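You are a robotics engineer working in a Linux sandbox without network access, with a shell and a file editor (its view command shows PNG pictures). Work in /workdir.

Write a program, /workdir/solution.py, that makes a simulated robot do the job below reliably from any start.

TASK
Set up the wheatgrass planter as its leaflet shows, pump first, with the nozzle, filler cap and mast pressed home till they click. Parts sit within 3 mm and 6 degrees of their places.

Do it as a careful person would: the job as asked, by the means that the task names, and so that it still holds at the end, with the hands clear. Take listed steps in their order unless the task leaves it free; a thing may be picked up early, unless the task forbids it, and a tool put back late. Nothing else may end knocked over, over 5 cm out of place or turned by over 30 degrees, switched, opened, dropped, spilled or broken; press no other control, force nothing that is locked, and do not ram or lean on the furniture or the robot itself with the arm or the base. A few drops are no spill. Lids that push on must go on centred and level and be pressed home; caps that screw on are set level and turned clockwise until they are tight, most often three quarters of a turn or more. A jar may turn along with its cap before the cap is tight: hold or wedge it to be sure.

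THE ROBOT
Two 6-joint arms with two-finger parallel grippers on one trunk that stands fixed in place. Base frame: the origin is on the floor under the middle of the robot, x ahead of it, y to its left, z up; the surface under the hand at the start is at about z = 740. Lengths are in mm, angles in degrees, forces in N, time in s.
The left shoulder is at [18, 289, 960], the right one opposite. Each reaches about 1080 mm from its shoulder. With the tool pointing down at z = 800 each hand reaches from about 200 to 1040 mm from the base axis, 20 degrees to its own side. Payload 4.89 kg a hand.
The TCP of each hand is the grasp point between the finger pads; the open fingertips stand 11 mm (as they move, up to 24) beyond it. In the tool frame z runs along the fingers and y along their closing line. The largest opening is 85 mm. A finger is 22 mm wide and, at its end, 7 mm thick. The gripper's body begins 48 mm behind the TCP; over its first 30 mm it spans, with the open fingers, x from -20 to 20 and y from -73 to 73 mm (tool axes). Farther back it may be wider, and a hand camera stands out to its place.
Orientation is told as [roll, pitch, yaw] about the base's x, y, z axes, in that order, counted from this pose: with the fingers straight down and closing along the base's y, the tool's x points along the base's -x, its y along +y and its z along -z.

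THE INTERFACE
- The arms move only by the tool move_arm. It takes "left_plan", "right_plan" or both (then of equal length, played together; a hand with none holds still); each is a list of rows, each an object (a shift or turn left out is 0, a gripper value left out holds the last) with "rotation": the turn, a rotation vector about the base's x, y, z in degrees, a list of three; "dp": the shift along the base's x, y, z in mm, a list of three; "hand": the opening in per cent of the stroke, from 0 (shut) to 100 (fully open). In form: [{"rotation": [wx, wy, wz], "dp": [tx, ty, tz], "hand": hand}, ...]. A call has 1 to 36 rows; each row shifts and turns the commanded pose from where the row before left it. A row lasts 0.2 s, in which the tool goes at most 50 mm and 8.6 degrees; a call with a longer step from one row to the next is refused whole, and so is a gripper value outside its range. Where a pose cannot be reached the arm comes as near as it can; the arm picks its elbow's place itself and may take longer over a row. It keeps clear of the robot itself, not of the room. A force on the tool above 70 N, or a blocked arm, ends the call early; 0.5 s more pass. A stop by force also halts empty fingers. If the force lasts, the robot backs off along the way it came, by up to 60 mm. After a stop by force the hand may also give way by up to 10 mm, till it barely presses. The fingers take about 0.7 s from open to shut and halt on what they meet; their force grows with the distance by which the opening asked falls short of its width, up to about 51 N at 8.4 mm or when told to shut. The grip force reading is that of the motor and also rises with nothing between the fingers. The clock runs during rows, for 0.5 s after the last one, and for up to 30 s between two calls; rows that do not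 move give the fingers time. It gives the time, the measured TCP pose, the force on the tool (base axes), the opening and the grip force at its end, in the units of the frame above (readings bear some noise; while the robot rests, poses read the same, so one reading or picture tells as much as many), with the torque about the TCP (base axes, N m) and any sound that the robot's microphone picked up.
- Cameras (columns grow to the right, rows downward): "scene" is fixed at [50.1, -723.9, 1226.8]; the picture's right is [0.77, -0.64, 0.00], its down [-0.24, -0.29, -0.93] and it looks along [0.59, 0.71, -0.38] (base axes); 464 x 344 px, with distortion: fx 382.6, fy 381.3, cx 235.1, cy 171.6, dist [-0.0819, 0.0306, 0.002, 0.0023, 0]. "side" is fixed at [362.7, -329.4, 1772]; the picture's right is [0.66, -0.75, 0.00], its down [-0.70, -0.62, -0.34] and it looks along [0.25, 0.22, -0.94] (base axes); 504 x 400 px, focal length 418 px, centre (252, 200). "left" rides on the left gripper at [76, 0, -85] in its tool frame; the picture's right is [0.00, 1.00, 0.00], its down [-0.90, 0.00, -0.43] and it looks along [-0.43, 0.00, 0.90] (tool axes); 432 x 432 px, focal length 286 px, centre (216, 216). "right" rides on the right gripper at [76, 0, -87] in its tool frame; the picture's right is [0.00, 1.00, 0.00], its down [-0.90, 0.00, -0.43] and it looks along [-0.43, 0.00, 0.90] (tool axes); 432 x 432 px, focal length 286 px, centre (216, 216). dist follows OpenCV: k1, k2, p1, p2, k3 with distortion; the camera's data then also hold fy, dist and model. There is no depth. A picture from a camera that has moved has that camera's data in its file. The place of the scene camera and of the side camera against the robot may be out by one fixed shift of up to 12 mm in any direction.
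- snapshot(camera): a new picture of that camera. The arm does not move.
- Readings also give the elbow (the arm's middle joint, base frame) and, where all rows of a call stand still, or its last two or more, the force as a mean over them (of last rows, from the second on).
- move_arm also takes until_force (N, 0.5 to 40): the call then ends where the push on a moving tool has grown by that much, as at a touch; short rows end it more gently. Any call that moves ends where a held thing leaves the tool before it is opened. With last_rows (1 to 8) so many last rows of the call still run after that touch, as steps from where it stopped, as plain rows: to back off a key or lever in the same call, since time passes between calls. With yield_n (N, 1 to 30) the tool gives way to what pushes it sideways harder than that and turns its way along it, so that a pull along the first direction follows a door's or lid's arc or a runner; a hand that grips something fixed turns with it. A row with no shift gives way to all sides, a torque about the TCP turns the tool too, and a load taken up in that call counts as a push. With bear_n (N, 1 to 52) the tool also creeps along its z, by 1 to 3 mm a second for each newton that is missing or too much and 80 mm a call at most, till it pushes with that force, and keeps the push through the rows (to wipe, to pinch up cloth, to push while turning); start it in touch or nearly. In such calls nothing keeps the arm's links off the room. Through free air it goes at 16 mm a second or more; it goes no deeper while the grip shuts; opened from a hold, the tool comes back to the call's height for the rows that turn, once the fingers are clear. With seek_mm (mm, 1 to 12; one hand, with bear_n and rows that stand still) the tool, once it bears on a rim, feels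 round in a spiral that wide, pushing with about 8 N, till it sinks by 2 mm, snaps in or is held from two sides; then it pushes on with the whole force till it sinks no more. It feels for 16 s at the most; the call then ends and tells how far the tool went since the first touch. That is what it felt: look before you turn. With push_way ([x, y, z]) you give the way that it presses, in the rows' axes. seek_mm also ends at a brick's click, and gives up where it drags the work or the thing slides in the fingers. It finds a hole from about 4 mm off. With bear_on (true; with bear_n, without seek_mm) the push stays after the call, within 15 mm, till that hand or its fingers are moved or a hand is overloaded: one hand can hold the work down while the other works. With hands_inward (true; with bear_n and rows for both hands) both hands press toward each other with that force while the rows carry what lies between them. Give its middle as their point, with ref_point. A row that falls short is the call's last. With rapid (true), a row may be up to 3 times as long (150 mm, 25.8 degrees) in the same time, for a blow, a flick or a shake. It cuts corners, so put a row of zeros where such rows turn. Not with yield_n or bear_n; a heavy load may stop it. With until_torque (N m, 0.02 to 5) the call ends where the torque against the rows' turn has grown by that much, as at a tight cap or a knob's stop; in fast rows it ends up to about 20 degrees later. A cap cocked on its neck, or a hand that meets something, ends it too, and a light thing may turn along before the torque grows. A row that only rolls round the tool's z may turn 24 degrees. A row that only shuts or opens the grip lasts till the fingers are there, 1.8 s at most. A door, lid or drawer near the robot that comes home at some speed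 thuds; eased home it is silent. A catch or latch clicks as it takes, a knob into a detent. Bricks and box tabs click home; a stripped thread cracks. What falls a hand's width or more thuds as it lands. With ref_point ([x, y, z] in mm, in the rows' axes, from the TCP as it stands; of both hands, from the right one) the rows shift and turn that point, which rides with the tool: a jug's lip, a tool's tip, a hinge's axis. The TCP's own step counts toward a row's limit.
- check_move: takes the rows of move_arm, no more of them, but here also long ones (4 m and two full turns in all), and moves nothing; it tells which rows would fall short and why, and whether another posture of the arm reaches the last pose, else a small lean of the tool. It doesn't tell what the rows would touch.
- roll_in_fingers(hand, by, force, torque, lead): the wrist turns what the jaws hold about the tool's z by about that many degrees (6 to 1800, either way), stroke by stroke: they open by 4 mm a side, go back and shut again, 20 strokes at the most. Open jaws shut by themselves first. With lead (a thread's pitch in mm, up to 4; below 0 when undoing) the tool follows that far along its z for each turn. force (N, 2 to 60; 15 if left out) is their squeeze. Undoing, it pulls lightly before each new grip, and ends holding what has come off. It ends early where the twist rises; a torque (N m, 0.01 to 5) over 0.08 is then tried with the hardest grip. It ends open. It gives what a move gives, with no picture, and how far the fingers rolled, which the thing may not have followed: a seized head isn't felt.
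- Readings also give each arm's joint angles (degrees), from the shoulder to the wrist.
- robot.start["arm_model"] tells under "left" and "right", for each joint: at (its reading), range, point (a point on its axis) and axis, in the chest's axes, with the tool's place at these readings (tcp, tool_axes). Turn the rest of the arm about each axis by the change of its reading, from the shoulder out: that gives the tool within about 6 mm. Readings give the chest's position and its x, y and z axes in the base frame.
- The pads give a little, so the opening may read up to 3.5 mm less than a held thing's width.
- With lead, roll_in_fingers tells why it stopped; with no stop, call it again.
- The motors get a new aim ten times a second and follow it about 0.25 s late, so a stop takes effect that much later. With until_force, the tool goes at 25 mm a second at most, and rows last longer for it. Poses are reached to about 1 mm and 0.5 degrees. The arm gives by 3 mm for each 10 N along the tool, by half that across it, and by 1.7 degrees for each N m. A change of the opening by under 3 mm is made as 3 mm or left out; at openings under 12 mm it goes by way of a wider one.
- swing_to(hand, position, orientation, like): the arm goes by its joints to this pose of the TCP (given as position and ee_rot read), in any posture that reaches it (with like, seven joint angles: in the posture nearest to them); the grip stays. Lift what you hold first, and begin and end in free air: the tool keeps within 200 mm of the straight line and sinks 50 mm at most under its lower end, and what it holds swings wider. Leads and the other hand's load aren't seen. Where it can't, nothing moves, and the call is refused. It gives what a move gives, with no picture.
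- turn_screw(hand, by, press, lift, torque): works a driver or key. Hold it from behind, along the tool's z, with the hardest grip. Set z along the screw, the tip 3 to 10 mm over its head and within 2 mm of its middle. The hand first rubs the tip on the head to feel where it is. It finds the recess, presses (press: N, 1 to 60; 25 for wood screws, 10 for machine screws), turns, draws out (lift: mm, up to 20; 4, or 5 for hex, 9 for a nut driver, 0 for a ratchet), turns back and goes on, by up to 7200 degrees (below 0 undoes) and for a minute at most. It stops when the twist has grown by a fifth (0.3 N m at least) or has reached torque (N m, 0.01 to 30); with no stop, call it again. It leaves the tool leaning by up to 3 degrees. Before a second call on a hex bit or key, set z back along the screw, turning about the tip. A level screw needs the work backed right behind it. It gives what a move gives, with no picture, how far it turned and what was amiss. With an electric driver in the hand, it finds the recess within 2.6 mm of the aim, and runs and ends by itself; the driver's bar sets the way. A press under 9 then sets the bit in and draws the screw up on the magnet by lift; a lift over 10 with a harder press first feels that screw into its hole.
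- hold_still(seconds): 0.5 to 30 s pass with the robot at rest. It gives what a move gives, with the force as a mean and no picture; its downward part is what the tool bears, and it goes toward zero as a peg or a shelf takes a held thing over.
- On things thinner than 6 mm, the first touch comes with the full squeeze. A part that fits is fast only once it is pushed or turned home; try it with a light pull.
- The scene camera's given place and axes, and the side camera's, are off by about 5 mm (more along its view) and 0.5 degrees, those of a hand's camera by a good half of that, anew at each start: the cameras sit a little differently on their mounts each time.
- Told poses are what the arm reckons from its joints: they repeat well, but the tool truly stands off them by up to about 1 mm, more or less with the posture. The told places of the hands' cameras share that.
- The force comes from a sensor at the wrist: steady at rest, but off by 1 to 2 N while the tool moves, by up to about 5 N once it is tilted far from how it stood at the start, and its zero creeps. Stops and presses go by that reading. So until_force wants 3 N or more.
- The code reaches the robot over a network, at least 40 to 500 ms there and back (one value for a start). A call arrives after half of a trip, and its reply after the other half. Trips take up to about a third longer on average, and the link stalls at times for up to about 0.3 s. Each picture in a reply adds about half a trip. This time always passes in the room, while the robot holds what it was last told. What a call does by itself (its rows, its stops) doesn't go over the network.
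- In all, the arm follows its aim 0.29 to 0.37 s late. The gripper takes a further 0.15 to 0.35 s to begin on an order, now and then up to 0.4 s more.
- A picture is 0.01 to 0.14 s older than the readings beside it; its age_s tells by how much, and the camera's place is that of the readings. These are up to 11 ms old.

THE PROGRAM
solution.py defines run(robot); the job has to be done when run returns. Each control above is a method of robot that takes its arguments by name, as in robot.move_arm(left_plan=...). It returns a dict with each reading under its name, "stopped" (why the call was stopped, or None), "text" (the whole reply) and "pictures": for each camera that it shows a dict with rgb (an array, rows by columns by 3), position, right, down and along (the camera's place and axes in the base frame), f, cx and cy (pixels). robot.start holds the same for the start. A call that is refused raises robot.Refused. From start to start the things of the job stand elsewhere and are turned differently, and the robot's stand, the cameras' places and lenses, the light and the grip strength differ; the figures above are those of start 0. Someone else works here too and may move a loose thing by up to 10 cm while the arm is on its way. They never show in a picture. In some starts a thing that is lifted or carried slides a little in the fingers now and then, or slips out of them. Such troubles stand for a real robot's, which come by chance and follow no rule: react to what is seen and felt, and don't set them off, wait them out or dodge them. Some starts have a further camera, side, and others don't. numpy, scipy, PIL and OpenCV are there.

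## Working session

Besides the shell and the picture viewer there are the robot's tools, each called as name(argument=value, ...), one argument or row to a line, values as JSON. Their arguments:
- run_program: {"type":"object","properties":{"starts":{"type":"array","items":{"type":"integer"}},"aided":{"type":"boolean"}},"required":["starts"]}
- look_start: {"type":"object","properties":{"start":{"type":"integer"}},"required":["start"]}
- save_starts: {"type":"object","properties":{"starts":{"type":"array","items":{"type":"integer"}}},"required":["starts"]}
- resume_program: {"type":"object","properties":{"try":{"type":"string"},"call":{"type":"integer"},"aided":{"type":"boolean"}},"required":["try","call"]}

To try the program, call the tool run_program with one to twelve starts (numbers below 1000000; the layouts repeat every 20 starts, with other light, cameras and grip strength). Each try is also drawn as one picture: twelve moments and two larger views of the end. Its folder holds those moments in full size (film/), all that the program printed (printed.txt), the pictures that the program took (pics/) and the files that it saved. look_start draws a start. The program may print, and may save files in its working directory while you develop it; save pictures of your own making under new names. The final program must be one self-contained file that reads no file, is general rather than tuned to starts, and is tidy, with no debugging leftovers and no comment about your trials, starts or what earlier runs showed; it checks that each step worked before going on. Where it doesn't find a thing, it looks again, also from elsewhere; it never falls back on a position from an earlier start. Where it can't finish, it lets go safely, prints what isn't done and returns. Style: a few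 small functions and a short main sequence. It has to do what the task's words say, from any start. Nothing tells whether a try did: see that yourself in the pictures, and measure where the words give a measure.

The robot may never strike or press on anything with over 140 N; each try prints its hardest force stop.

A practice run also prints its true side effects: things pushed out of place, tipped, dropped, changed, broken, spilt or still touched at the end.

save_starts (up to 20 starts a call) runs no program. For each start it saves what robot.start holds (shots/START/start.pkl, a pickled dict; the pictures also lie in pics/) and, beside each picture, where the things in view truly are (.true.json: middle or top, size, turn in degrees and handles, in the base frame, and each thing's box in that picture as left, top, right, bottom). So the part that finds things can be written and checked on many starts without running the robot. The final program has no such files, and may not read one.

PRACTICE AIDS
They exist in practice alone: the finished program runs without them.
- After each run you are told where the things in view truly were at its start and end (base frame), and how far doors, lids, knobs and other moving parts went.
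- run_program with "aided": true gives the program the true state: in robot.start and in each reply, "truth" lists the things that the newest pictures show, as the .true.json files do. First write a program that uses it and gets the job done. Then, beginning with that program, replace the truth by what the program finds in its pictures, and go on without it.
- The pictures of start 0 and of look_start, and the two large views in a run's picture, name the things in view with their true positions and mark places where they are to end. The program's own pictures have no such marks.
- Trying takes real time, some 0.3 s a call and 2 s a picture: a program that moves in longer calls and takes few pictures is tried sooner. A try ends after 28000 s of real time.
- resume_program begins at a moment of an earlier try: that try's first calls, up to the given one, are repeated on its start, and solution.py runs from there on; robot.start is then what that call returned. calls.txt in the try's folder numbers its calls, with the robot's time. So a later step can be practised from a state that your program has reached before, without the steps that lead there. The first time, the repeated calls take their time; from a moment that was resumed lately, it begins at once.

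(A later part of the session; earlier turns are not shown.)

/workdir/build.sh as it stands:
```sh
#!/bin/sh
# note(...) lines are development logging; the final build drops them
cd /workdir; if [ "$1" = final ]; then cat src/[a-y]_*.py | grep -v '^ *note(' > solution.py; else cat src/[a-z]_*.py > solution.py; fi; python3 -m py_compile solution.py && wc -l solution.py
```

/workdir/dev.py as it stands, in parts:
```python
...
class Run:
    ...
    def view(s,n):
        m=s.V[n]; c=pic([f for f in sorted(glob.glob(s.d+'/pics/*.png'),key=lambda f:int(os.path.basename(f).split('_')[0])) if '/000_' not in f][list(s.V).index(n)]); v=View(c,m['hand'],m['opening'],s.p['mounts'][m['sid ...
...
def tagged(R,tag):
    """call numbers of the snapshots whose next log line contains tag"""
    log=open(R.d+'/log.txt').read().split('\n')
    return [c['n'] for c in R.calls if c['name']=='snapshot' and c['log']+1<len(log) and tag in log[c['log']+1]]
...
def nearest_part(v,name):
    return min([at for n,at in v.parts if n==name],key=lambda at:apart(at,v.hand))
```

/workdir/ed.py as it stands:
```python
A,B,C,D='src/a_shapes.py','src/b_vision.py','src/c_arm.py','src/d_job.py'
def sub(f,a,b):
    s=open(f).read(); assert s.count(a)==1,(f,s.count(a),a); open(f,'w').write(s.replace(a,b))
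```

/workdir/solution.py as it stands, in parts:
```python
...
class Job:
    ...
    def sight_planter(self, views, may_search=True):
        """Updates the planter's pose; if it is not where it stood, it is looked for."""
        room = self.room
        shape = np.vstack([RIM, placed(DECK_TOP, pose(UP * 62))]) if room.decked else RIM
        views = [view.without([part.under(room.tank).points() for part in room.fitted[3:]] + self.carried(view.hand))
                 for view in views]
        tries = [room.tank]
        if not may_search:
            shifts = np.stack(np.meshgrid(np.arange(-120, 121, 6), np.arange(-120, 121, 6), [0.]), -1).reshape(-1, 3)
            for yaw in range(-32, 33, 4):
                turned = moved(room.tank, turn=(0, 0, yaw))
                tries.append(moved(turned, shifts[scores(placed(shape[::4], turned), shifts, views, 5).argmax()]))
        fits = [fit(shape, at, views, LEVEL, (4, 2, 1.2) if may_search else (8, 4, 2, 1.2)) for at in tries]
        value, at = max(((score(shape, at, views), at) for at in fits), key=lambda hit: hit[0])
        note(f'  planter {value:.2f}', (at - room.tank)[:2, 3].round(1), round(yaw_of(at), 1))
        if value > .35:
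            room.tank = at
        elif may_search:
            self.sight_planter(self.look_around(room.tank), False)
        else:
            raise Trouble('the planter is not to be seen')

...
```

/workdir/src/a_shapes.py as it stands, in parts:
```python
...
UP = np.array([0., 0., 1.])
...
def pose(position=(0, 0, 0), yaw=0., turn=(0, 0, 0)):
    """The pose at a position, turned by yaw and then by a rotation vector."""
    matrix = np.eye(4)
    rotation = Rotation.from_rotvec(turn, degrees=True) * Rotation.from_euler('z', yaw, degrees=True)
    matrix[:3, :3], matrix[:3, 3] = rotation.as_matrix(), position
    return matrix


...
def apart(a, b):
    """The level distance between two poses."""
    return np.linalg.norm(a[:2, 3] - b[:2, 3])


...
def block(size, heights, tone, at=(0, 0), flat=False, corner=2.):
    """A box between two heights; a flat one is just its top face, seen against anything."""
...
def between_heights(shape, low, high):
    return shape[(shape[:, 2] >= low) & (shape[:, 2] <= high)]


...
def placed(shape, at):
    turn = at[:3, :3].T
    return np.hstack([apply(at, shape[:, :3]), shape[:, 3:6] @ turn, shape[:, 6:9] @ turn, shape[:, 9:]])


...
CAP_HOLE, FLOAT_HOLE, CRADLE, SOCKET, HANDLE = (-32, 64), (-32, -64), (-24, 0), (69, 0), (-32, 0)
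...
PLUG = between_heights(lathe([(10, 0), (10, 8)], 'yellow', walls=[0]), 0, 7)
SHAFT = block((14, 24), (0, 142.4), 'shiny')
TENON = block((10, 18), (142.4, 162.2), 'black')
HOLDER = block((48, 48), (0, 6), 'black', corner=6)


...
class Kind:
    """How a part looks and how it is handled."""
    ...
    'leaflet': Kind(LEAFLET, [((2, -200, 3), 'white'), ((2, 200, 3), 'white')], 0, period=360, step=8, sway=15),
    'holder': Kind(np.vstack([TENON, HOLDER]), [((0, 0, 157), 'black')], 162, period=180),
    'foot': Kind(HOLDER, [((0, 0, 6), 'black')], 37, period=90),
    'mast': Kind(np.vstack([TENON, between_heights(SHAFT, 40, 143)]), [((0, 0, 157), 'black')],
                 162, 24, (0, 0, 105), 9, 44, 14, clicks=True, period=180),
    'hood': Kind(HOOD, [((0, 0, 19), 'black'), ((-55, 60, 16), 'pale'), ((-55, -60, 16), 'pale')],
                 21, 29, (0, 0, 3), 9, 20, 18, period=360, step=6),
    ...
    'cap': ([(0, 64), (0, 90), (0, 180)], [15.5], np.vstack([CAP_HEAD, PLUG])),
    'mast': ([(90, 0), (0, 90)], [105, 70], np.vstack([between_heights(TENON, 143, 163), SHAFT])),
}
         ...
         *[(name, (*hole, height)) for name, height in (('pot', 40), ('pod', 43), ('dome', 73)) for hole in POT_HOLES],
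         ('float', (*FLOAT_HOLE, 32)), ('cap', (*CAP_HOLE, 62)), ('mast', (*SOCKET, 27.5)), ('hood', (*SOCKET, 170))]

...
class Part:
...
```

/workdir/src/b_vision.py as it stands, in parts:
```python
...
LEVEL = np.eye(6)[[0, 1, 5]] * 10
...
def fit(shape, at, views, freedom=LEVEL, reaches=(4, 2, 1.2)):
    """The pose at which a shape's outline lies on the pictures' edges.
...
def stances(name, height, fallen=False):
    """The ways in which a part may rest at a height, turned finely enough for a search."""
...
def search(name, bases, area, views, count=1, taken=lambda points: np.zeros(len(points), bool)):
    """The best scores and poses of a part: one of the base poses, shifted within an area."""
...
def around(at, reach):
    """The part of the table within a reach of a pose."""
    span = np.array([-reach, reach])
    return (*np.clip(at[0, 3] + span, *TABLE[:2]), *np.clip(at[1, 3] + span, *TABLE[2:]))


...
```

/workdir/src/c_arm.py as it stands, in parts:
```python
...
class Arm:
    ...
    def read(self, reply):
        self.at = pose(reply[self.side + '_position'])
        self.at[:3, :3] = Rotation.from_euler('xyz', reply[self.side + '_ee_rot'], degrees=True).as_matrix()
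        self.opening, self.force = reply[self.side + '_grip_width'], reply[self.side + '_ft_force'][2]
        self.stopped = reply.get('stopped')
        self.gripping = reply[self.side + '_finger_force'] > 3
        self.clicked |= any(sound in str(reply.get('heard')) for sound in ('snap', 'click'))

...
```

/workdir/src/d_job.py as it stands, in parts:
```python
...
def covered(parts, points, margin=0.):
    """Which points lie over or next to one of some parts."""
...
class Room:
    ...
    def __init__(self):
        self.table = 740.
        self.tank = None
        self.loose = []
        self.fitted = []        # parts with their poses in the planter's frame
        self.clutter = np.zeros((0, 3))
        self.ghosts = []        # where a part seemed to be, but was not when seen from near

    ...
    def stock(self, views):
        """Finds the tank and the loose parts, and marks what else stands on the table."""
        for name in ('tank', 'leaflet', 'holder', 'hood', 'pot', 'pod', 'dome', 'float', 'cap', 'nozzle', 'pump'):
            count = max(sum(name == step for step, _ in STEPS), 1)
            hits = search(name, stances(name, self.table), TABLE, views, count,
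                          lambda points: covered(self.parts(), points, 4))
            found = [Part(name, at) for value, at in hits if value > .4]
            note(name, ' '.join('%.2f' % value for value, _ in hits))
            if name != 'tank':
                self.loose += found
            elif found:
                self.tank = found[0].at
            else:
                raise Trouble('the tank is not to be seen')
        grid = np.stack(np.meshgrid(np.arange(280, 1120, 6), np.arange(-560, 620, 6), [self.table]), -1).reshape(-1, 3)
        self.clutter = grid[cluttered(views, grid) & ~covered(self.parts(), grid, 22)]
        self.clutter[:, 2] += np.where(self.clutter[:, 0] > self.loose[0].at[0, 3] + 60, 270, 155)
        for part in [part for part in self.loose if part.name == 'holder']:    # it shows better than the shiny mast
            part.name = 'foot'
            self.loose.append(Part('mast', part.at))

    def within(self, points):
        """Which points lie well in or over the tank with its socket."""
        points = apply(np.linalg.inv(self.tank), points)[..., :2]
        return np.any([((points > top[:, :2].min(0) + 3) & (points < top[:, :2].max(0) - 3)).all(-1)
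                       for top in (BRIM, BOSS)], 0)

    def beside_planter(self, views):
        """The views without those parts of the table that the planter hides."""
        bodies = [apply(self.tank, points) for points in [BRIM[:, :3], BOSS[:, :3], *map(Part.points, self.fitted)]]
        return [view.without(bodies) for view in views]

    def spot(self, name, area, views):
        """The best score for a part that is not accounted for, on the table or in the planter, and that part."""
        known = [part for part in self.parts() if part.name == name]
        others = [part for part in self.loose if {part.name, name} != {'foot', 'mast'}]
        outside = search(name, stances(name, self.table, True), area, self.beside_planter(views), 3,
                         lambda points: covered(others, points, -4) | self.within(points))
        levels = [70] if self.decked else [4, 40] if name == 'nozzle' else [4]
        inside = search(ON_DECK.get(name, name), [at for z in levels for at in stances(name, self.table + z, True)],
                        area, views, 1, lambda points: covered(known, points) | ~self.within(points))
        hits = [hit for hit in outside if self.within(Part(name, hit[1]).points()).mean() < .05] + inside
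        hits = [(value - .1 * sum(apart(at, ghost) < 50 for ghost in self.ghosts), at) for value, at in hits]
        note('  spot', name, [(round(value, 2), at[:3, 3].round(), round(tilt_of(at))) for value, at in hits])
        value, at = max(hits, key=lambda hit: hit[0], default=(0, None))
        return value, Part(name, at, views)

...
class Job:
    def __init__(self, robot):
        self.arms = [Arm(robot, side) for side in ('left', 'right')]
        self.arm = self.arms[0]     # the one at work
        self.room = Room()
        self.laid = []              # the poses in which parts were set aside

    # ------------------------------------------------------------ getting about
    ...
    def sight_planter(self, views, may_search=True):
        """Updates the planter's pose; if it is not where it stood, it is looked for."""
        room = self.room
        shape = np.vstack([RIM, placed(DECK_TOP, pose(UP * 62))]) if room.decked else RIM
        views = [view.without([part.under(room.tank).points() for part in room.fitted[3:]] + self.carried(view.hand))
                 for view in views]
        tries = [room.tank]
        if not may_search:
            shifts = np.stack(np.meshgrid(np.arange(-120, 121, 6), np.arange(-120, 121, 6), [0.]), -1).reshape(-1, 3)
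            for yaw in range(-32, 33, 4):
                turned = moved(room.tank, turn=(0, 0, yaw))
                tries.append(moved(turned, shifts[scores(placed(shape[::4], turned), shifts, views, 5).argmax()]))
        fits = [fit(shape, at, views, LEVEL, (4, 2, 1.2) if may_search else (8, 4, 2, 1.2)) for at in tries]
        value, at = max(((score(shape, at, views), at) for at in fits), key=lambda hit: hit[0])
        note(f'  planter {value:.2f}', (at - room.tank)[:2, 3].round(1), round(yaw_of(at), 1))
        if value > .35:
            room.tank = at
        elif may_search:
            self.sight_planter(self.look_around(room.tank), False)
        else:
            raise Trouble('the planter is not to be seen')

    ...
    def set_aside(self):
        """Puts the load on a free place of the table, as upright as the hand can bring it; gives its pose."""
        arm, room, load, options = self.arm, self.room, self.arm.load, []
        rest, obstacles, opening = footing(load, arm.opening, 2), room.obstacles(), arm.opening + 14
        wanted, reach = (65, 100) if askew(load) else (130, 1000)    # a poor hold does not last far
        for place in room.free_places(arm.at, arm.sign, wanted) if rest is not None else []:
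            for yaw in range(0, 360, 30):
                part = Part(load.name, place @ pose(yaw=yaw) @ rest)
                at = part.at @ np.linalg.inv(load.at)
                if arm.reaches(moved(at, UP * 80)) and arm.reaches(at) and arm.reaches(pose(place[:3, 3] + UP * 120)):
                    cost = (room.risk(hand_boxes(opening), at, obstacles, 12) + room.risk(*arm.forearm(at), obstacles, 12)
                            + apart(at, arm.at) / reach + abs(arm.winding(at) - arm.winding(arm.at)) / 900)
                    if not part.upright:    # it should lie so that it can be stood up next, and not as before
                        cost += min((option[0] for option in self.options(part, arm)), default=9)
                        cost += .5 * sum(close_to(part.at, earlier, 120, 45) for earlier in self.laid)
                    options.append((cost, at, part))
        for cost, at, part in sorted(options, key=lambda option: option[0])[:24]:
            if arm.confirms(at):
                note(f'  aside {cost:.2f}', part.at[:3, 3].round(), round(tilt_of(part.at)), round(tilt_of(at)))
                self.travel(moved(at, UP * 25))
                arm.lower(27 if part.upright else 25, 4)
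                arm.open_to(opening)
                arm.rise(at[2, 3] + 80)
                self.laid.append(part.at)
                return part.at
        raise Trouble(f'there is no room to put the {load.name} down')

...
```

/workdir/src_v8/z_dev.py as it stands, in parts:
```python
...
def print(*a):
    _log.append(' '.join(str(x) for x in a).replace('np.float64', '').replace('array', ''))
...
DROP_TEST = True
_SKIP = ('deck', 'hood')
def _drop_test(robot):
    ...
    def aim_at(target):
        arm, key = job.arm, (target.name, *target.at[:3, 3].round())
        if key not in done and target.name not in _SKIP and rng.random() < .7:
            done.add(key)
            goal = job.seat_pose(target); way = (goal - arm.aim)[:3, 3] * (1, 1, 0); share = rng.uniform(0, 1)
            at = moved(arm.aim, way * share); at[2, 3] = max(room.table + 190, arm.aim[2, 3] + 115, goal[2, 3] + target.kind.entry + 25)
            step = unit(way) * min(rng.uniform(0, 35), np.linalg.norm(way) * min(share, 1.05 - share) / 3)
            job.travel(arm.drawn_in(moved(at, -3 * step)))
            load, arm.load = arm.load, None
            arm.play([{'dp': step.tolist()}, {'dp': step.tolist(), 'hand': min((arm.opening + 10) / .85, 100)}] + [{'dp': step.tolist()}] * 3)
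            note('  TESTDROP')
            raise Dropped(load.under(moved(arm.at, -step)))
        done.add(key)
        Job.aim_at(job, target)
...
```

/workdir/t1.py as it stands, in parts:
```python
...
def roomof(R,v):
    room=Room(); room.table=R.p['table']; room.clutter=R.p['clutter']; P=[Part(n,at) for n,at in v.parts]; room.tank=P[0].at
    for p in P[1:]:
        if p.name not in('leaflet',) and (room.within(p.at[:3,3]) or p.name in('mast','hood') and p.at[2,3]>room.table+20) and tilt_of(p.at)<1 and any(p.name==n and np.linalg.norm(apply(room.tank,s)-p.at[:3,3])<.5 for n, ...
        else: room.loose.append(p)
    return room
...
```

View /workdir/v/a.png

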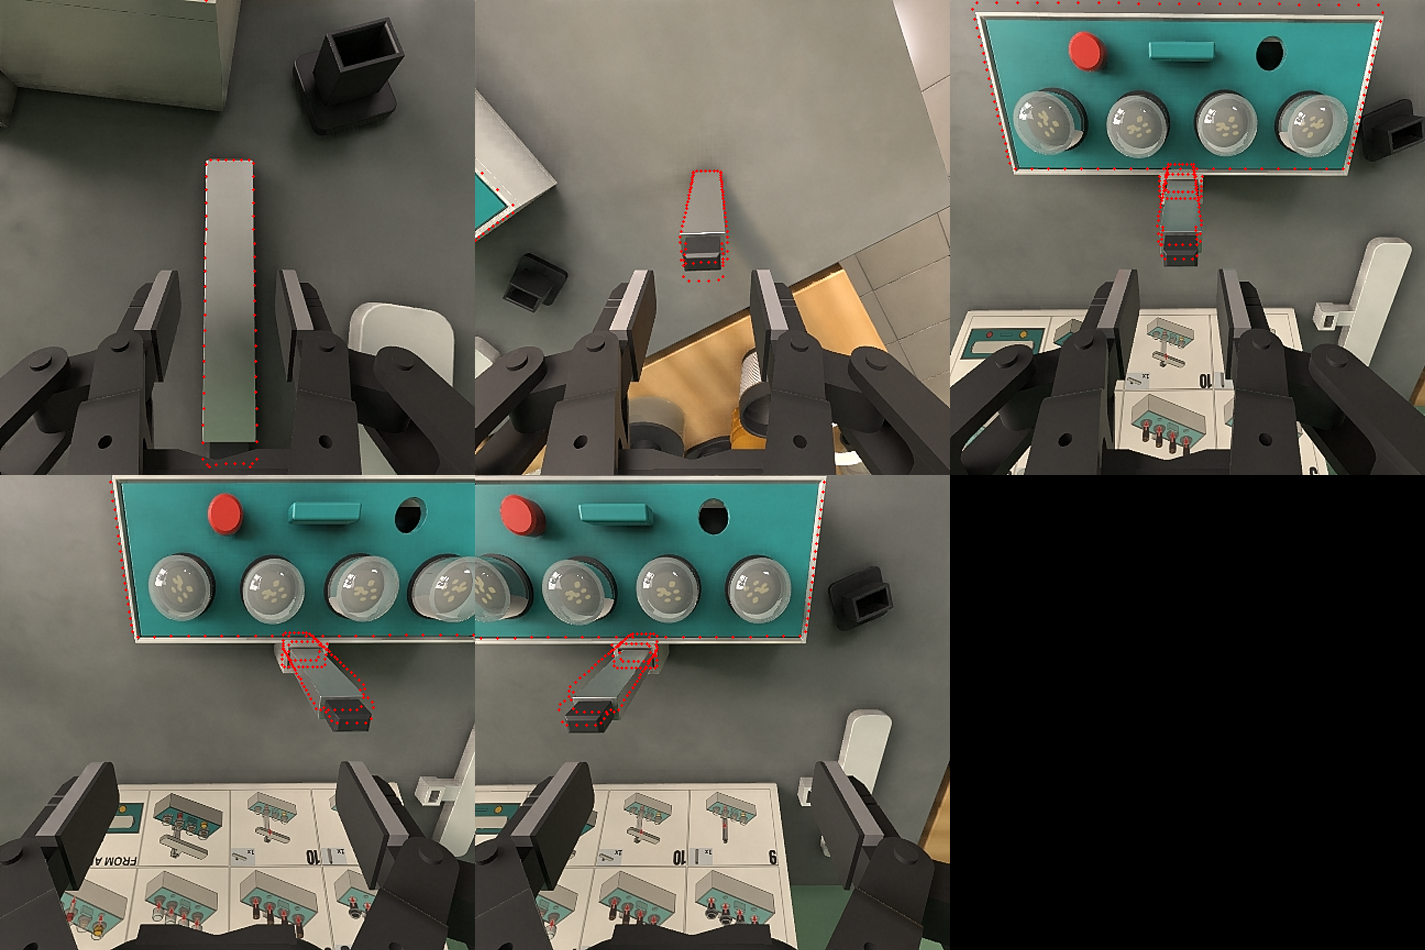

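```bash
cd /workdir && export OMP_NUM_THREADS=1 OPENBLAS_NUM_THREADS=1; grep -h -A12 '^mast (' runs/029_*/log.txt | grep -E 'push|touch'; cat > e2.py <<'E'
from ed import *
sub(A,"""SHAFT = block((14, 24), (0, 142.4), 'shiny')
TENON = block((10, 18), (142.4, 162.2), 'black')
HOLDER = block((48, 48), (0, 6), 'black', corner=6)
""","""SHAFT = block((14, 24), (0, 133.9), 'shiny')
TENON = block((10, 18), (133.9, 153.7), 'black')
FOOT = block((48, 48), (0, 6), 'black', corner=6)
IN_FOOT = pose(UP * 8.5)    # how the mast stands in the foot that it comes in
""")
sub(A,"""    'holder': Kind(np.vstack([TENON, HOLDER]), [((0, 0, 157), 'black')], 162, period=180),
    'foot': Kind(HOLDER, [((0, 0, 6), 'black')], 37, period=90),
    'mast': Kind(np.vstack([TENON, between_heights(SHAFT, 40, 143)]), [((0, 0, 157), 'black')],
                 162, 24, (0, 0, 105), 9, 44, 14, clicks=True, period=180),
""","""    'mast in foot': Kind(np.vstack([placed(TENON, IN_FOOT), FOOT]), [((0, 0, 157), 'black')], 162, period=180),
    'foot': Kind(FOOT, [((0, 0, 6), 'black')], 37, period=90),
    'mast': Kind(np.vstack([TENON, between_heights(SHAFT, 32, 134)]), [((0, 0, 148.5), 'black')],
                 153.5, 24, (0, 0, 96.5), 9, 44, 14, clicks=True, period=180),
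""")
sub(A,"[105, 70], np.vstack([between_heights(TENON, 143, 163), SHAFT])","[96, 65], np.vstack([between_heights(TENON, 134, 154), SHAFT])")
sub(A,"('mast', (*SOCKET, 27.5))","('mast', (*SOCKET, 36))")
sub(D,"'leaflet', 'holder', 'hood'","'leaflet', 'mast in foot', 'hood'")
sub(D,"""        for part in [part for part in self.loose if part.name == 'holder']:    # it shows better than the shiny mast
            part.name = 'foot'
            self.loose.append(Part('mast', part.at))
""","""        for part in [part for part in self.loose if part.name == 'mast in foot']:
            part.name = 'foot'
            self.loose.append(Part('mast', part.at @ IN_FOOT))
""")
sub(D,"""        outside = search(name, stances(name, self.table, True), area, self.beside_planter(views), 3,
                         lambda points: covered(others, points, -4) | self.within(points))
""","""        bases = [stances(name, self.table, True)] + [stances(name, self.table + IN_FOOT[2, 3])] * (name == 'mast')
        outside = [hit for ways in bases for hit in search(name, ways, area, self.beside_planter(views), 3,
                                                           lambda points: covered(others, points, -4) | self.within(points))]
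""")
sub(D,"""        hits = [(value - .1 * sum(apart(at, ghost) < 50 for ghost in self.ghosts), at) for value, at in hits]
""","""        hits = [(value + self.credit(at), at) for value, at in hits]
""")
sub(D,"""    def spot(self, name, area, views):""","""    def credit(self, at):
        \"\"\"What speaks for or against a sighting, apart from the pictures.\"\"\"
        return (.15 * any(apart(at, place) < 20 for place in self.laid[-1:])
                - .1 * sum(apart(at, ghost) < 50 for ghost in self.ghosts))

    def spot(self, name, area, views):""")
sub(D,"""        self.ghosts = []        # where""","""        self.laid = []          # the poses in which parts were set aside
        self.ghosts = []        # where""")
sub(D,"""        self.laid = []              # the poses in which parts were set aside
""","")
sub(D,"for earlier in self.laid)","for earlier in room.laid)")
sub(D,"self.laid.append(part.at)","room.laid.append(part.at)")
Z='src/z_dev.py'
sub(Z,"_SKIP = ('deck', 'hood')","_SKIP = ()")
sub(Z,"share = rng.uniform(0, 1)","share = rng.uniform(0, .25 if rng.random() < .8 or target.name in ('deck', 'hood') else 1)")
E
python3 e2.py && ./build.sh && grep -n "HOLDER\|holder" src/*.py ev.py; cat > t32.py <<'E'
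from t1 import *
R=Run('030_start33'); V=[R.view(n) for n in (916,918)]
v=V[0]; v.parts=[p for p in v.parts if p[0]!='mast']; room=roomof(R,v)
t=time.time(); room.spot('mast',around(pose((450,311,0)),160),V); print(time.time()-t)
V=[R.view(n) for n in (892,894)]; room.spot('mast',around(pose((684,143,0)),160),V)
R=Run('030_start28'); V=[R.view(n) for n in (1162,1164)]; room=roomof(R,V[0]); room.spot('mast',around(pose((750,150,0)),160),V)
for r in ('029_start44','029_start45','029_start46','029_start47','029_start48','029_start49'):
    R=Run(r); n=tagged(R,'mast close')[0]; v=R.view(n); at=nearest_part(v,'mast')
    print(r,[(round(a,2),(b-at)[:3,3].round(1)) for z in (0,8.5) for a,b in search('mast',stances('mast',R.p['table']+z),around(at,14),[v])])
E
python3 t32.py
```

```text
  touch True [0.2 0.3 0.8]
  push True [  1.6   0.4 -14.7]
  touch True [-1.1  0.2  0.9]
  push True [  0.3   0.4 -14.5]
  touch True [-0.7 -0.3  0.5]
  push True [  0.4   0.2 -14.7]
  touch True [-0.9 -0.2  0.9]
  push True [-0.5  0.3 -0.3]
  touch True [-0.2  0.3 30.7]
  push True [  1.8   0.2 -13. ]
  touch True [ 0.2 -0.1  0.8]
  push True [  1.4  -0.4 -14.5]
1563 solution.py
  spot mast [(np.float64(0.75), array([450., 311., 740.]), 0), (np.float64(0.61), array([449., 311., 748.]), 0), (np.float64(0.33), array([564., 256., 748.]), 0), (np.float64(0.18), array([539., 281., 748.]), 0), (np.float64(0.1), array([595., 312., 822.]), 90)]
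17.48348355293274
  spot mast [(np.float64(0.7), array([851., 267., 747.]), 90), (np.float64(0.31), array([647., 267., 740.]), 0), (np.float64(0.18), array([643., 269., 748.]), 0), (np.float64(0.4), array([682., 241., 822.]), 90)]
  spot mast [(np.float64(0.7), array([752., 148., 752.]), 90), (np.float64(0.57), array([750.,  14., 752.]), 90), (np.float64(0.44), array([681.,  57., 749.]), 0), (np.float64(0.34), array([654.,  48., 749.]), 0), (np.float64(0.44), array([634., 151., 822.]), 90)]
029_start44 [(np.float64(0.75), array([ 1.9, -1.1,  0. ])), (np.float64(0.76), array([-1.9, -1. ,  8.5]))]
029_start45 [(np.float64(0.58), array([ 3.1, -0.9,  0. ])), (np.float64(0.66), array([-1.2, -0.2,  8.5]))]
029_start46 [(np.float64(0.68), array([ 4.2, -1.7,  0. ])), (np.float64(0.71), array([-1.1, -1.3,  8.5]))]
029_start47 [(np.float64(0.66), array([ 3.2, -1.6,  0. ])), (np.float64(0.77), array([-2. , -0.7,  8.5]))]
029_start48 [(np.float64(0.75), array([ 3.6, -0.5,  0. ])), (np.float64(0.74), array([-1.5, -0.9,  8.5]))]
029_start49 [(np.float64(0.71), array([ 3.5, -1.9, -0. ])), (np.float64(0.72), array([-0.8,  0.1,  8.5]))]
```

```bash
cd /workdir && export OMP_NUM_THREADS=1 OPENBLAS_NUM_THREADS=1; grep -h '^  planter' runs/029_*/log.txt runs/022_*/log.txt | awk '{print int($2*10)/10}' | sort | uniq -c; python3 - <<'E'
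from ed import *
sub(D,"""        fits = [fit(shape, at, views, LEVEL, (4, 2, 1.2) if may_search else (8, 4, 2, 1.2)) for at in tries]
""","""        fits = [fit(shape, room.tank, views)] + [fit(shape, at, views, LEVEL, (10, 4, 2, 1.2)) for at in tries]
""")
E
./build.sh; cat > t33.py <<'E'
from t1 import *
def t(r,ns):
    R=Run(r); V=[R.view(n) for n in ns]; room=roomof(R,V[0]); job=Job.__new__(Job); job.room=room; job.carried=lambda h:[]
    job.sight_planter(V)
t('030_start33',(960,962)); t('030_start33',(958,))
for r in ('029_start44','029_start47'):
    R=Run(r); log=open(R.d+'/log.txt').read().split('\n')
    for n in tagged(R,'  planter')[::3]:
        print(log[R.calls[n-1]['log']+1],end=' -> '); t(r,(n,))
E
python3 t33.py
```

```text
      2 0.2
     12 0.6
    197 0.7
    133 0.8
     73 0.9
     17 1
1563 solution.py
  planter 0.76 [5.  1.1] -0.1
  planter 0.77 [5.3 1.2] -0.1
  planter 0.89 [-0.1  0.5] 0.0 ->   planter 0.89 [-0.1  0.5] 0.0
  planter 0.75 [-0.2 -0.1] -0.3 ->   planter 0.75 [-0.2 -0.1] -0.3
  planter 0.75 [0.  0.2] 0.1 ->   planter 0.75 [0.  0.2] 0.1
  planter 0.82 [ 0.7 -0.1] 0.1 ->   planter 0.82 [ 0.7 -0.1] 0.1
  planter 0.86 [ 0.1 -0.1] -0.4 ->   planter 0.86 [ 0.1 -0.1] -0.4
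  planter 0.86 [-0.1 -0.1] -0.0 ->   planter 0.86 [-0.  -0.1] -0.0
  planter 0.98 [-0.3 -0.3] -0.1 ->   planter 0.97 [-0.2 -0.3] -0.1
  planter 0.97 [-0.  -0.2] -0.0 ->   planter 0.97 [-0.  -0.2] -0.0
  planter 0.79 [0.3 1.4] -0.2 ->   planter 0.79 [0.3 1.4] -0.2
  planter 0.75 [-0.1 -0.1] 0.1 ->   planter 0.75 [-0.1 -0.1] 0.1
  planter 0.76 [0.3 0.2] -0.0 ->   planter 0.76 [0.3 0.2] -0.0
  planter 0.83 [0.1 0.3] -0.1 ->   planter 0.83 [0.1 0.3] -0.1
  planter 0.92 [-1.9  0.7] 0.0 ->   planter 0.92 [-1.9  0.7] 0.0
```

```bash
cd /workdir && python3 - <<'E'
from ed import *
sub(D,"        if value > .35:\n            room.tank = at","        if value > (.5 if may_search else .35):\n            room.tank = at")
E
./build.sh; grep -n "^DROP_TEST" solution.py
```

```text
1563 solution.py
1524:DROP_TEST = True
```

run_program(
  starts=[37,38,39,20,21,22,23,24],
  aided=true,
)

```text
start 37: the program ran to its end; ended at 2461 s after 815 calls; force stops 0; side effects: none; picture: runs/031_start37/film.png
truly, at the start (base frame, mm): black water pump middle [722.0, -172.0, 759.0], turned 73.0 degrees; teal planter deck middle [734.0, 66.0, 755.0], turned -92.0 degrees; black net pot middle [431.0, 215.0, 761.0], turned -2.0 degrees; brown seed pod middle [696.0, -226.0, 764.0], turned 101.0 degrees; clear dome middle [486.0, 293.0, 757.0], turned -89.0 degrees; black net pot middle [559.0, -299.0, 761.0], turned 173.0 degrees; brown seed pod middle [455.0, -188.0, 764.0], turned -8.0 degrees; clear dome middle [440.0, 61.0, 757.0], turned -104.0 degrees; black net pot middle [720.0, -320.0, 761.0], turned 157.0 degrees; brown seed pod middle [781.0, -158.0, 764.0], turned -71.0 degrees; clear dome middle [571.0, 297.0, 757.0], turned -113.0 degrees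; black net pot middle [440.0, -97.0, 761.0], turned 14.0 degrees; brown seed pod middle [443.0, -30.0, 764.0], turned 82.0 degrees; clear dome middle [336.0, 339.0, 757.0], turned 162.0 degrees; red level float middle [381.0, -335.0, 767.0], turned -165.0 degrees; white lamp hood middle [763.0, 344.0, 750.0], turned -180.0 degrees
truly, at the end (base frame, mm): black water pump middle [550.0, 51.0, 764.0], turned 90.0 degrees; teal planter deck middle [574.0, 50.0, 817.0], turned -89.0 degrees; black net pot middle [588.0, 147.0, 801.0], turned 75.0 degrees; brown seed pod middle [587.0, 146.0, 807.0], turned 141.0 degrees; clear dome middle [568.0, 48.0, 834.0], turned -125.0 degrees; black net pot middle [588.0, 84.0, 801.0], turned -103.0 degrees; brown seed pod middle [588.0, -45.0, 807.0], turned -8.0 degrees; clear dome middle [589.0, -46.0, 830.0], turned -103.0 degrees; black net pot middle [589.0, -45.0, 801.0], turned -102.0 degrees; brown seed pod middle [589.0, 19.0, 807.0], turned -69.0 degrees; clear dome middle [588.0, 84.0, 830.0], turned -86.0 degrees; black net pot middle [589.0, 19.0, 801.0], turned -31.0 degrees; brown seed pod middle [588.0, 83.0, 807.0], turned 79.0 degrees; clear dome middle [587.0, 147.0, 830.0], turned 159.0 degrees; red level float middle [544.0, -13.0, 799.0], turned -165.0 degrees; white lamp hood middle [763.0, 344.0, 750.0], turned -180.0 degrees
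  SETBACK the mast could not be taken
result drops 12 failed | calls 815 real 9886 s

start 38: the simulator could not run this start; take another

start 39: the program ran to its end; ended at 3411 s after 1250 calls; force stops 0; side effects: none; picture: runs/031_start39/film.png
truly, at the start (base frame, mm): black water pump middle [881.0, -206.0, 759.0], turned 36.0 degrees; teal planter deck middle [727.0, 50.0, 755.0], turned -89.0 degrees; black net pot middle [566.0, -146.0, 761.0], turned -98.0 degrees; brown seed pod middle [693.0, -269.0, 764.0], turned 23.0 degrees; clear dome middle [457.0, 172.0, 757.0], turned 179.0 degrees; black net pot middle [506.0, -246.0, 761.0], turned -57.0 degrees; brown seed pod middle [650.0, -155.0, 764.0], turned -94.0 degrees; clear dome middle [521.0, 307.0, 757.0], turned 172.0 degrees; black net pot middle [412.0, -67.0, 761.0], turned 117.0 degrees; brown seed pod middle [475.0, -112.0, 764.0], turned -102.0 degrees; clear dome middle [371.0, 259.0, 757.0], turned 136.0 degrees; black net pot middle [601.0, -229.0, 761.0], turned -131.0 degrees; brown seed pod middle [698.0, -162.0, 764.0], turned 150.0 degrees; clear dome middle [602.0, 363.0, 757.0], turned 50.0 degrees; red level float middle [765.0, -186.0, 767.0], turned 110.0 degrees; white lamp hood middle [755.0, 347.0, 750.0], turned -180.0 degrees
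truly, at the end (base frame, mm): black water pump middle [550.0, 49.0, 764.0], turned -90.0 degrees; teal planter deck middle [574.0, 49.0, 817.0], turned -90.0 degrees; black net pot middle [587.0, 144.0, 801.0], turned 69.0 degrees; brown seed pod middle [586.0, 17.0, 807.0], turned -46.0 degrees; clear dome middle [457.0, 172.0, 757.0], turned 179.0 degrees; black net pot middle [416.0, -309.0, 759.0], turned 92.0 degrees; brown seed pod middle [399.0, -281.0, 765.0], turned -53.0 degrees; clear dome middle [521.0, 307.0, 757.0], turned 172.0 degrees; black net pot middle [587.0, 16.0, 801.0], turned 146.0 degrees; brown seed pod middle [402.0, -120.0, 752.0], turned -104.0 degrees; clear dome middle [371.0, 259.0, 757.0], turned 136.0 degrees; black net pot middle [587.0, -48.0, 801.0], turned -73.0 degrees; brown seed pod middle [587.0, -47.0, 807.0], turned 160.0 degrees; clear dome middle [602.0, 363.0, 757.0], turned 50.0 degrees; red level float middle [765.0, -186.0, 767.0], turned 110.0 degrees; white lamp hood middle [755.0, 347.0, 750.0], turned -180.0 degrees
  SETBACK the pod is not to be seen
result drops 8 failed nozzle:277 pot:805 | calls 1250 real 8271 s

start 20: the program ran to its end; ended at 2043 s after 785 calls; force stops 0; side effects: none; picture: runs/031_start20/film.png
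truly, at the start (base frame, mm): black water pump middle [916.0, -299.0, 759.0], turned 27.0 degrees; teal planter deck middle [785.0, 3.0, 755.0], turned -89.0 degrees; black net pot middle [468.0, 34.0, 761.0], turned 0.0 degrees; brown seed pod middle [779.0, -173.0, 764.0], turned -129.0 degrees; clear dome middle [474.0, -30.0, 757.0], turned -103.0 degrees; black net pot middle [445.0, -251.0, 761.0], turned 84.0 degrees; brown seed pod middle [453.0, -172.0, 764.0], turned 107.0 degrees; clear dome middle [611.0, 273.0, 757.0], turned -12.0 degrees; black net pot middle [537.0, -279.0, 761.0], turned -142.0 degrees; brown seed pod middle [634.0, -190.0, 764.0], turned 69.0 degrees; clear dome middle [462.0, 145.0, 757.0], turned 100.0 degrees; black net pot middle [736.0, -244.0, 761.0], turned 17.0 degrees; brown seed pod middle [740.0, -310.0, 764.0], turned -84.0 degrees; clear dome middle [565.0, 199.0, 757.0], turned -98.0 degrees; red level float middle [677.0, -279.0, 767.0], turned -80.0 degrees; white lamp hood middle [794.0, 298.0, 750.0], turned -180.0 degrees
truly, at the end (base frame, mm): black water pump middle [602.0, 1.0, 764.0], turned -90.0 degrees; teal planter deck middle [627.0, 0.0, 817.0], turned -90.0 degrees; black net pot middle [641.0, 31.0, 801.0], turned 70.0 degrees; brown seed pod middle [640.0, -33.0, 807.0], turned -130.0 degrees; clear dome middle [644.0, -77.0, 836.0], turned -40.0 degrees; black net pot middle [641.0, -33.0, 801.0], turned 84.0 degrees; brown seed pod middle [640.0, 31.0, 807.0], turned 107.0 degrees; clear dome middle [638.0, 96.0, 830.0], turned -38.0 degrees; black net pot middle [640.0, -95.0, 801.0], turned -132.0 degrees; brown seed pod middle [640.0, -94.0, 807.0], turned 34.0 degrees; clear dome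 middle [640.0, -33.0, 830.0], turned 56.0 degrees; black net pot middle [639.0, 95.0, 801.0], turned 103.0 degrees; brown seed pod middle [638.0, 95.0, 807.0], turned -116.0 degrees; clear dome middle [640.0, 30.0, 830.0], turned 139.0 degrees; red level float middle [595.0, -64.0, 799.0], turned -46.0 degrees; white lamp hood middle [661.0, 0.0, 920.0], turned -90.0 degrees
  seated 1.00 [-1.1 -0.9]
result drops 13 failed | calls 785 real 4392 s

start 21: the program ran to its end; ended at 2575 s after 839 calls; force stops 0; side effects: none; picture: runs/031_start21/film.png
truly, at the start (base frame, mm): black water pump middle [838.0, -164.0, 759.0], turned -122.0 degrees; teal planter deck middle [791.0, 48.0, 755.0], turned -96.0 degrees; black net pot middle [467.0, -3.0, 761.0], turned -3.0 degrees; brown seed pod middle [855.0, -240.0, 764.0], turned -101.0 degrees; clear dome middle [365.0, 220.0, 757.0], turned -108.0 degrees; black net pot middle [382.0, -26.0, 761.0], turned 130.0 degrees; brown seed pod middle [658.0, -186.0, 764.0], turned 69.0 degrees; clear dome middle [453.0, 86.0, 757.0], turned 86.0 degrees; black net pot middle [392.0, -263.0, 761.0], turned -45.0 degrees; brown seed pod middle [657.0, -273.0, 764.0], turned -47.0 degrees; clear dome middle [597.0, 283.0, 757.0], turned -65.0 degrees; black net pot middle [537.0, -248.0, 761.0], turned -44.0 degrees; brown seed pod middle [438.0, -169.0, 764.0], turned -90.0 degrees; clear dome middle [820.0, 237.0, 757.0], turned 111.0 degrees; red level float middle [581.0, -173.0, 767.0], turned 53.0 degrees; white lamp hood middle [870.0, 350.0, 750.0], turned -180.0 degrees
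truly, at the end (base frame, mm): black water pump middle [592.0, 49.0, 764.0], turned -89.0 degrees; teal planter deck middle [615.0, 48.0, 817.0], turned -89.0 degrees; black net pot middle [626.0, 143.0, 801.0], turned 16.0 degrees; brown seed pod middle [630.0, -47.0, 807.0], turned -100.0 degrees; clear dome middle [630.0, -47.0, 830.0], turned -106.0 degrees; black net pot middle [629.0, 17.0, 801.0], turned 128.0 degrees; brown seed pod middle [629.0, 17.0, 807.0], turned 68.0 degrees; clear dome middle [626.0, 143.0, 830.0], turned -29.0 degrees; black net pot middle [629.0, 80.0, 801.0], turned -17.0 degrees; brown seed pod middle [626.0, 143.0, 807.0], turned 36.0 degrees; clear dome middle [628.0, 81.0, 830.0], turned -159.0 degrees; black net pot middle [630.0, -48.0, 801.0], turned -13.0 degrees; brown seed pod middle [628.0, 81.0, 807.0], turned -89.0 degrees; clear dome middle [628.0, 17.0, 830.0], turned 75.0 degrees; red level float middle [585.0, -17.0, 799.0], turned -154.0 degrees; white lamp hood middle [870.0, 350.0, 750.0], turned -180.0 degrees
  SETBACK the mast could not be taken
result drops 11 failed | calls 839 real 8235 s

start 22: the program ran to its end; ended at 2053 s after 699 calls; force stops 0; side effects: none; picture: runs/031_start22/film.png
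truly, at the start (base frame, mm): black water pump middle [720.0, -200.0, 759.0], turned -148.0 degrees; teal planter deck middle [789.0, -19.0, 755.0], turned -91.0 degrees; black net pot middle [505.0, -151.0, 761.0], turned -74.0 degrees; brown seed pod middle [808.0, -200.0, 764.0], turned -28.0 degrees; clear dome middle [684.0, 309.0, 757.0], turned -46.0 degrees; black net pot middle [585.0, -207.0, 761.0], turned -92.0 degrees; brown seed pod middle [454.0, -213.0, 764.0], turned 112.0 degrees; clear dome middle [705.0, 200.0, 757.0], turned -99.0 degrees; black net pot middle [503.0, 35.0, 761.0], turned 166.0 degrees; brown seed pod middle [647.0, -215.0, 764.0], turned -130.0 degrees; clear dome middle [622.0, 216.0, 757.0], turned -67.0 degrees; black net pot middle [462.0, -42.0, 761.0], turned 88.0 degrees; brown seed pod middle [401.0, -194.0, 764.0], turned 6.0 degrees; clear dome middle [534.0, 253.0, 757.0], turned 24.0 degrees; red level float middle [573.0, -279.0, 767.0], turned -60.0 degrees; white lamp hood middle [870.0, 314.0, 750.0], turned 164.0 degrees
truly, at the end (base frame, mm): black water pump middle [600.0, 0.0, 764.0], turned -90.0 degrees; teal planter deck middle [625.0, -1.0, 817.0], turned -90.0 degrees; black net pot middle [639.0, -33.0, 801.0], turned -76.0 degrees; brown seed pod middle [639.0, -33.0, 807.0], turned -28.0 degrees; clear dome middle [640.0, 96.0, 830.0], turned -92.0 degrees; black net pot middle [639.0, -97.0, 801.0], turned -90.0 degrees; brown seed pod middle [639.0, -96.0, 807.0], turned 112.0 degrees; clear dome middle [639.0, -96.0, 830.0], turned -106.0 degrees; black net pot middle [638.0, 31.0, 801.0], turned 166.0 degrees; brown seed pod middle [640.0, 96.0, 807.0], turned -80.0 degrees; clear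 dome middle [639.0, -33.0, 830.0], turned -109.0 degrees; black net pot middle [640.0, 95.0, 801.0], turned -104.0 degrees; brown seed pod middle [638.0, 31.0, 807.0], turned 6.0 degrees; clear dome middle [638.0, 31.0, 830.0], turned -19.0 degrees; red level float middle [594.0, -65.0, 799.0], turned -140.0 degrees; white lamp hood middle [660.0, 0.0, 920.0], turned -90.0 degrees
  seated 1.00 [-0.5  1.2]
result drops 11 failed | calls 699 real 4123 s

start 23: the program ran to its end; ended at 3005 s after 1068 calls; force stops 0; side effects: none; picture: runs/031_start23/film.png
truly, at the start (base frame, mm): black water pump middle [894.0, -188.0, 759.0], turned -82.0 degrees; teal planter deck middle [796.0, 75.0, 755.0], turned -95.0 degrees; black net pot middle [482.0, -113.0, 761.0], turned 103.0 degrees; brown seed pod middle [558.0, -185.0, 764.0], turned 12.0 degrees; clear dome middle [404.0, 217.0, 757.0], turned 5.0 degrees; black net pot middle [427.0, 10.0, 761.0], turned 165.0 degrees; brown seed pod middle [526.0, 39.0, 764.0], turned 146.0 degrees; clear dome middle [449.0, 414.0, 757.0], turned 162.0 degrees; black net pot middle [754.0, -122.0, 761.0], turned 116.0 degrees; brown seed pod middle [528.0, -47.0, 764.0], turned 146.0 degrees; clear dome middle [470.0, 246.0, 757.0], turned 20.0 degrees; black net pot middle [648.0, -175.0, 761.0], turned 169.0 degrees; brown seed pod middle [843.0, -138.0, 764.0], turned 147.0 degrees; clear dome middle [549.0, 343.0, 757.0], turned 28.0 degrees; red level float middle [571.0, -130.0, 767.0], turned 143.0 degrees; white lamp hood middle [805.0, 396.0, 750.0], turned 180.0 degrees
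truly, at the end (base frame, mm): black water pump middle [602.0, 100.0, 764.0], turned -90.0 degrees; teal planter deck middle [626.0, 100.0, 817.0], turned -90.0 degrees; black net pot middle [639.0, 195.0, 801.0], turned 165.0 degrees; brown seed pod middle [640.0, 131.0, 807.0], turned -27.0 degrees; clear dome middle [1070.0, -134.0, 757.0], turned -143.0 degrees; black net pot middle [640.0, 67.0, 801.0], turned 166.0 degrees; brown seed pod middle [640.0, 196.0, 807.0], turned 133.0 degrees; clear dome middle [640.0, 131.0, 830.0], turned 117.0 degrees; black net pot middle [639.0, 4.0, 801.0], turned 116.0 degrees; brown seed pod middle [641.0, 68.0, 807.0], turned 136.0 degrees; clear dome middle [639.0, 196.0, 830.0], turned 101.0 degrees; black net pot middle [640.0, 131.0, 801.0], turned 50.0 degrees; brown seed pod middle [640.0, 3.0, 807.0], turned 156.0 degrees; clear dome middle [640.0, 67.0, 830.0], turned 58.0 degrees; red level float middle [594.0, 36.0, 799.0], turned -147.0 degrees; white lamp hood middle [661.0, 100.0, 920.0], turned -90.0 degrees
  seated 0.97 [0.1 0.6]
result drops 10 failed dome:991 | calls 1068 real 6828 s

start 24: the simulator could not run this start; take another
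```

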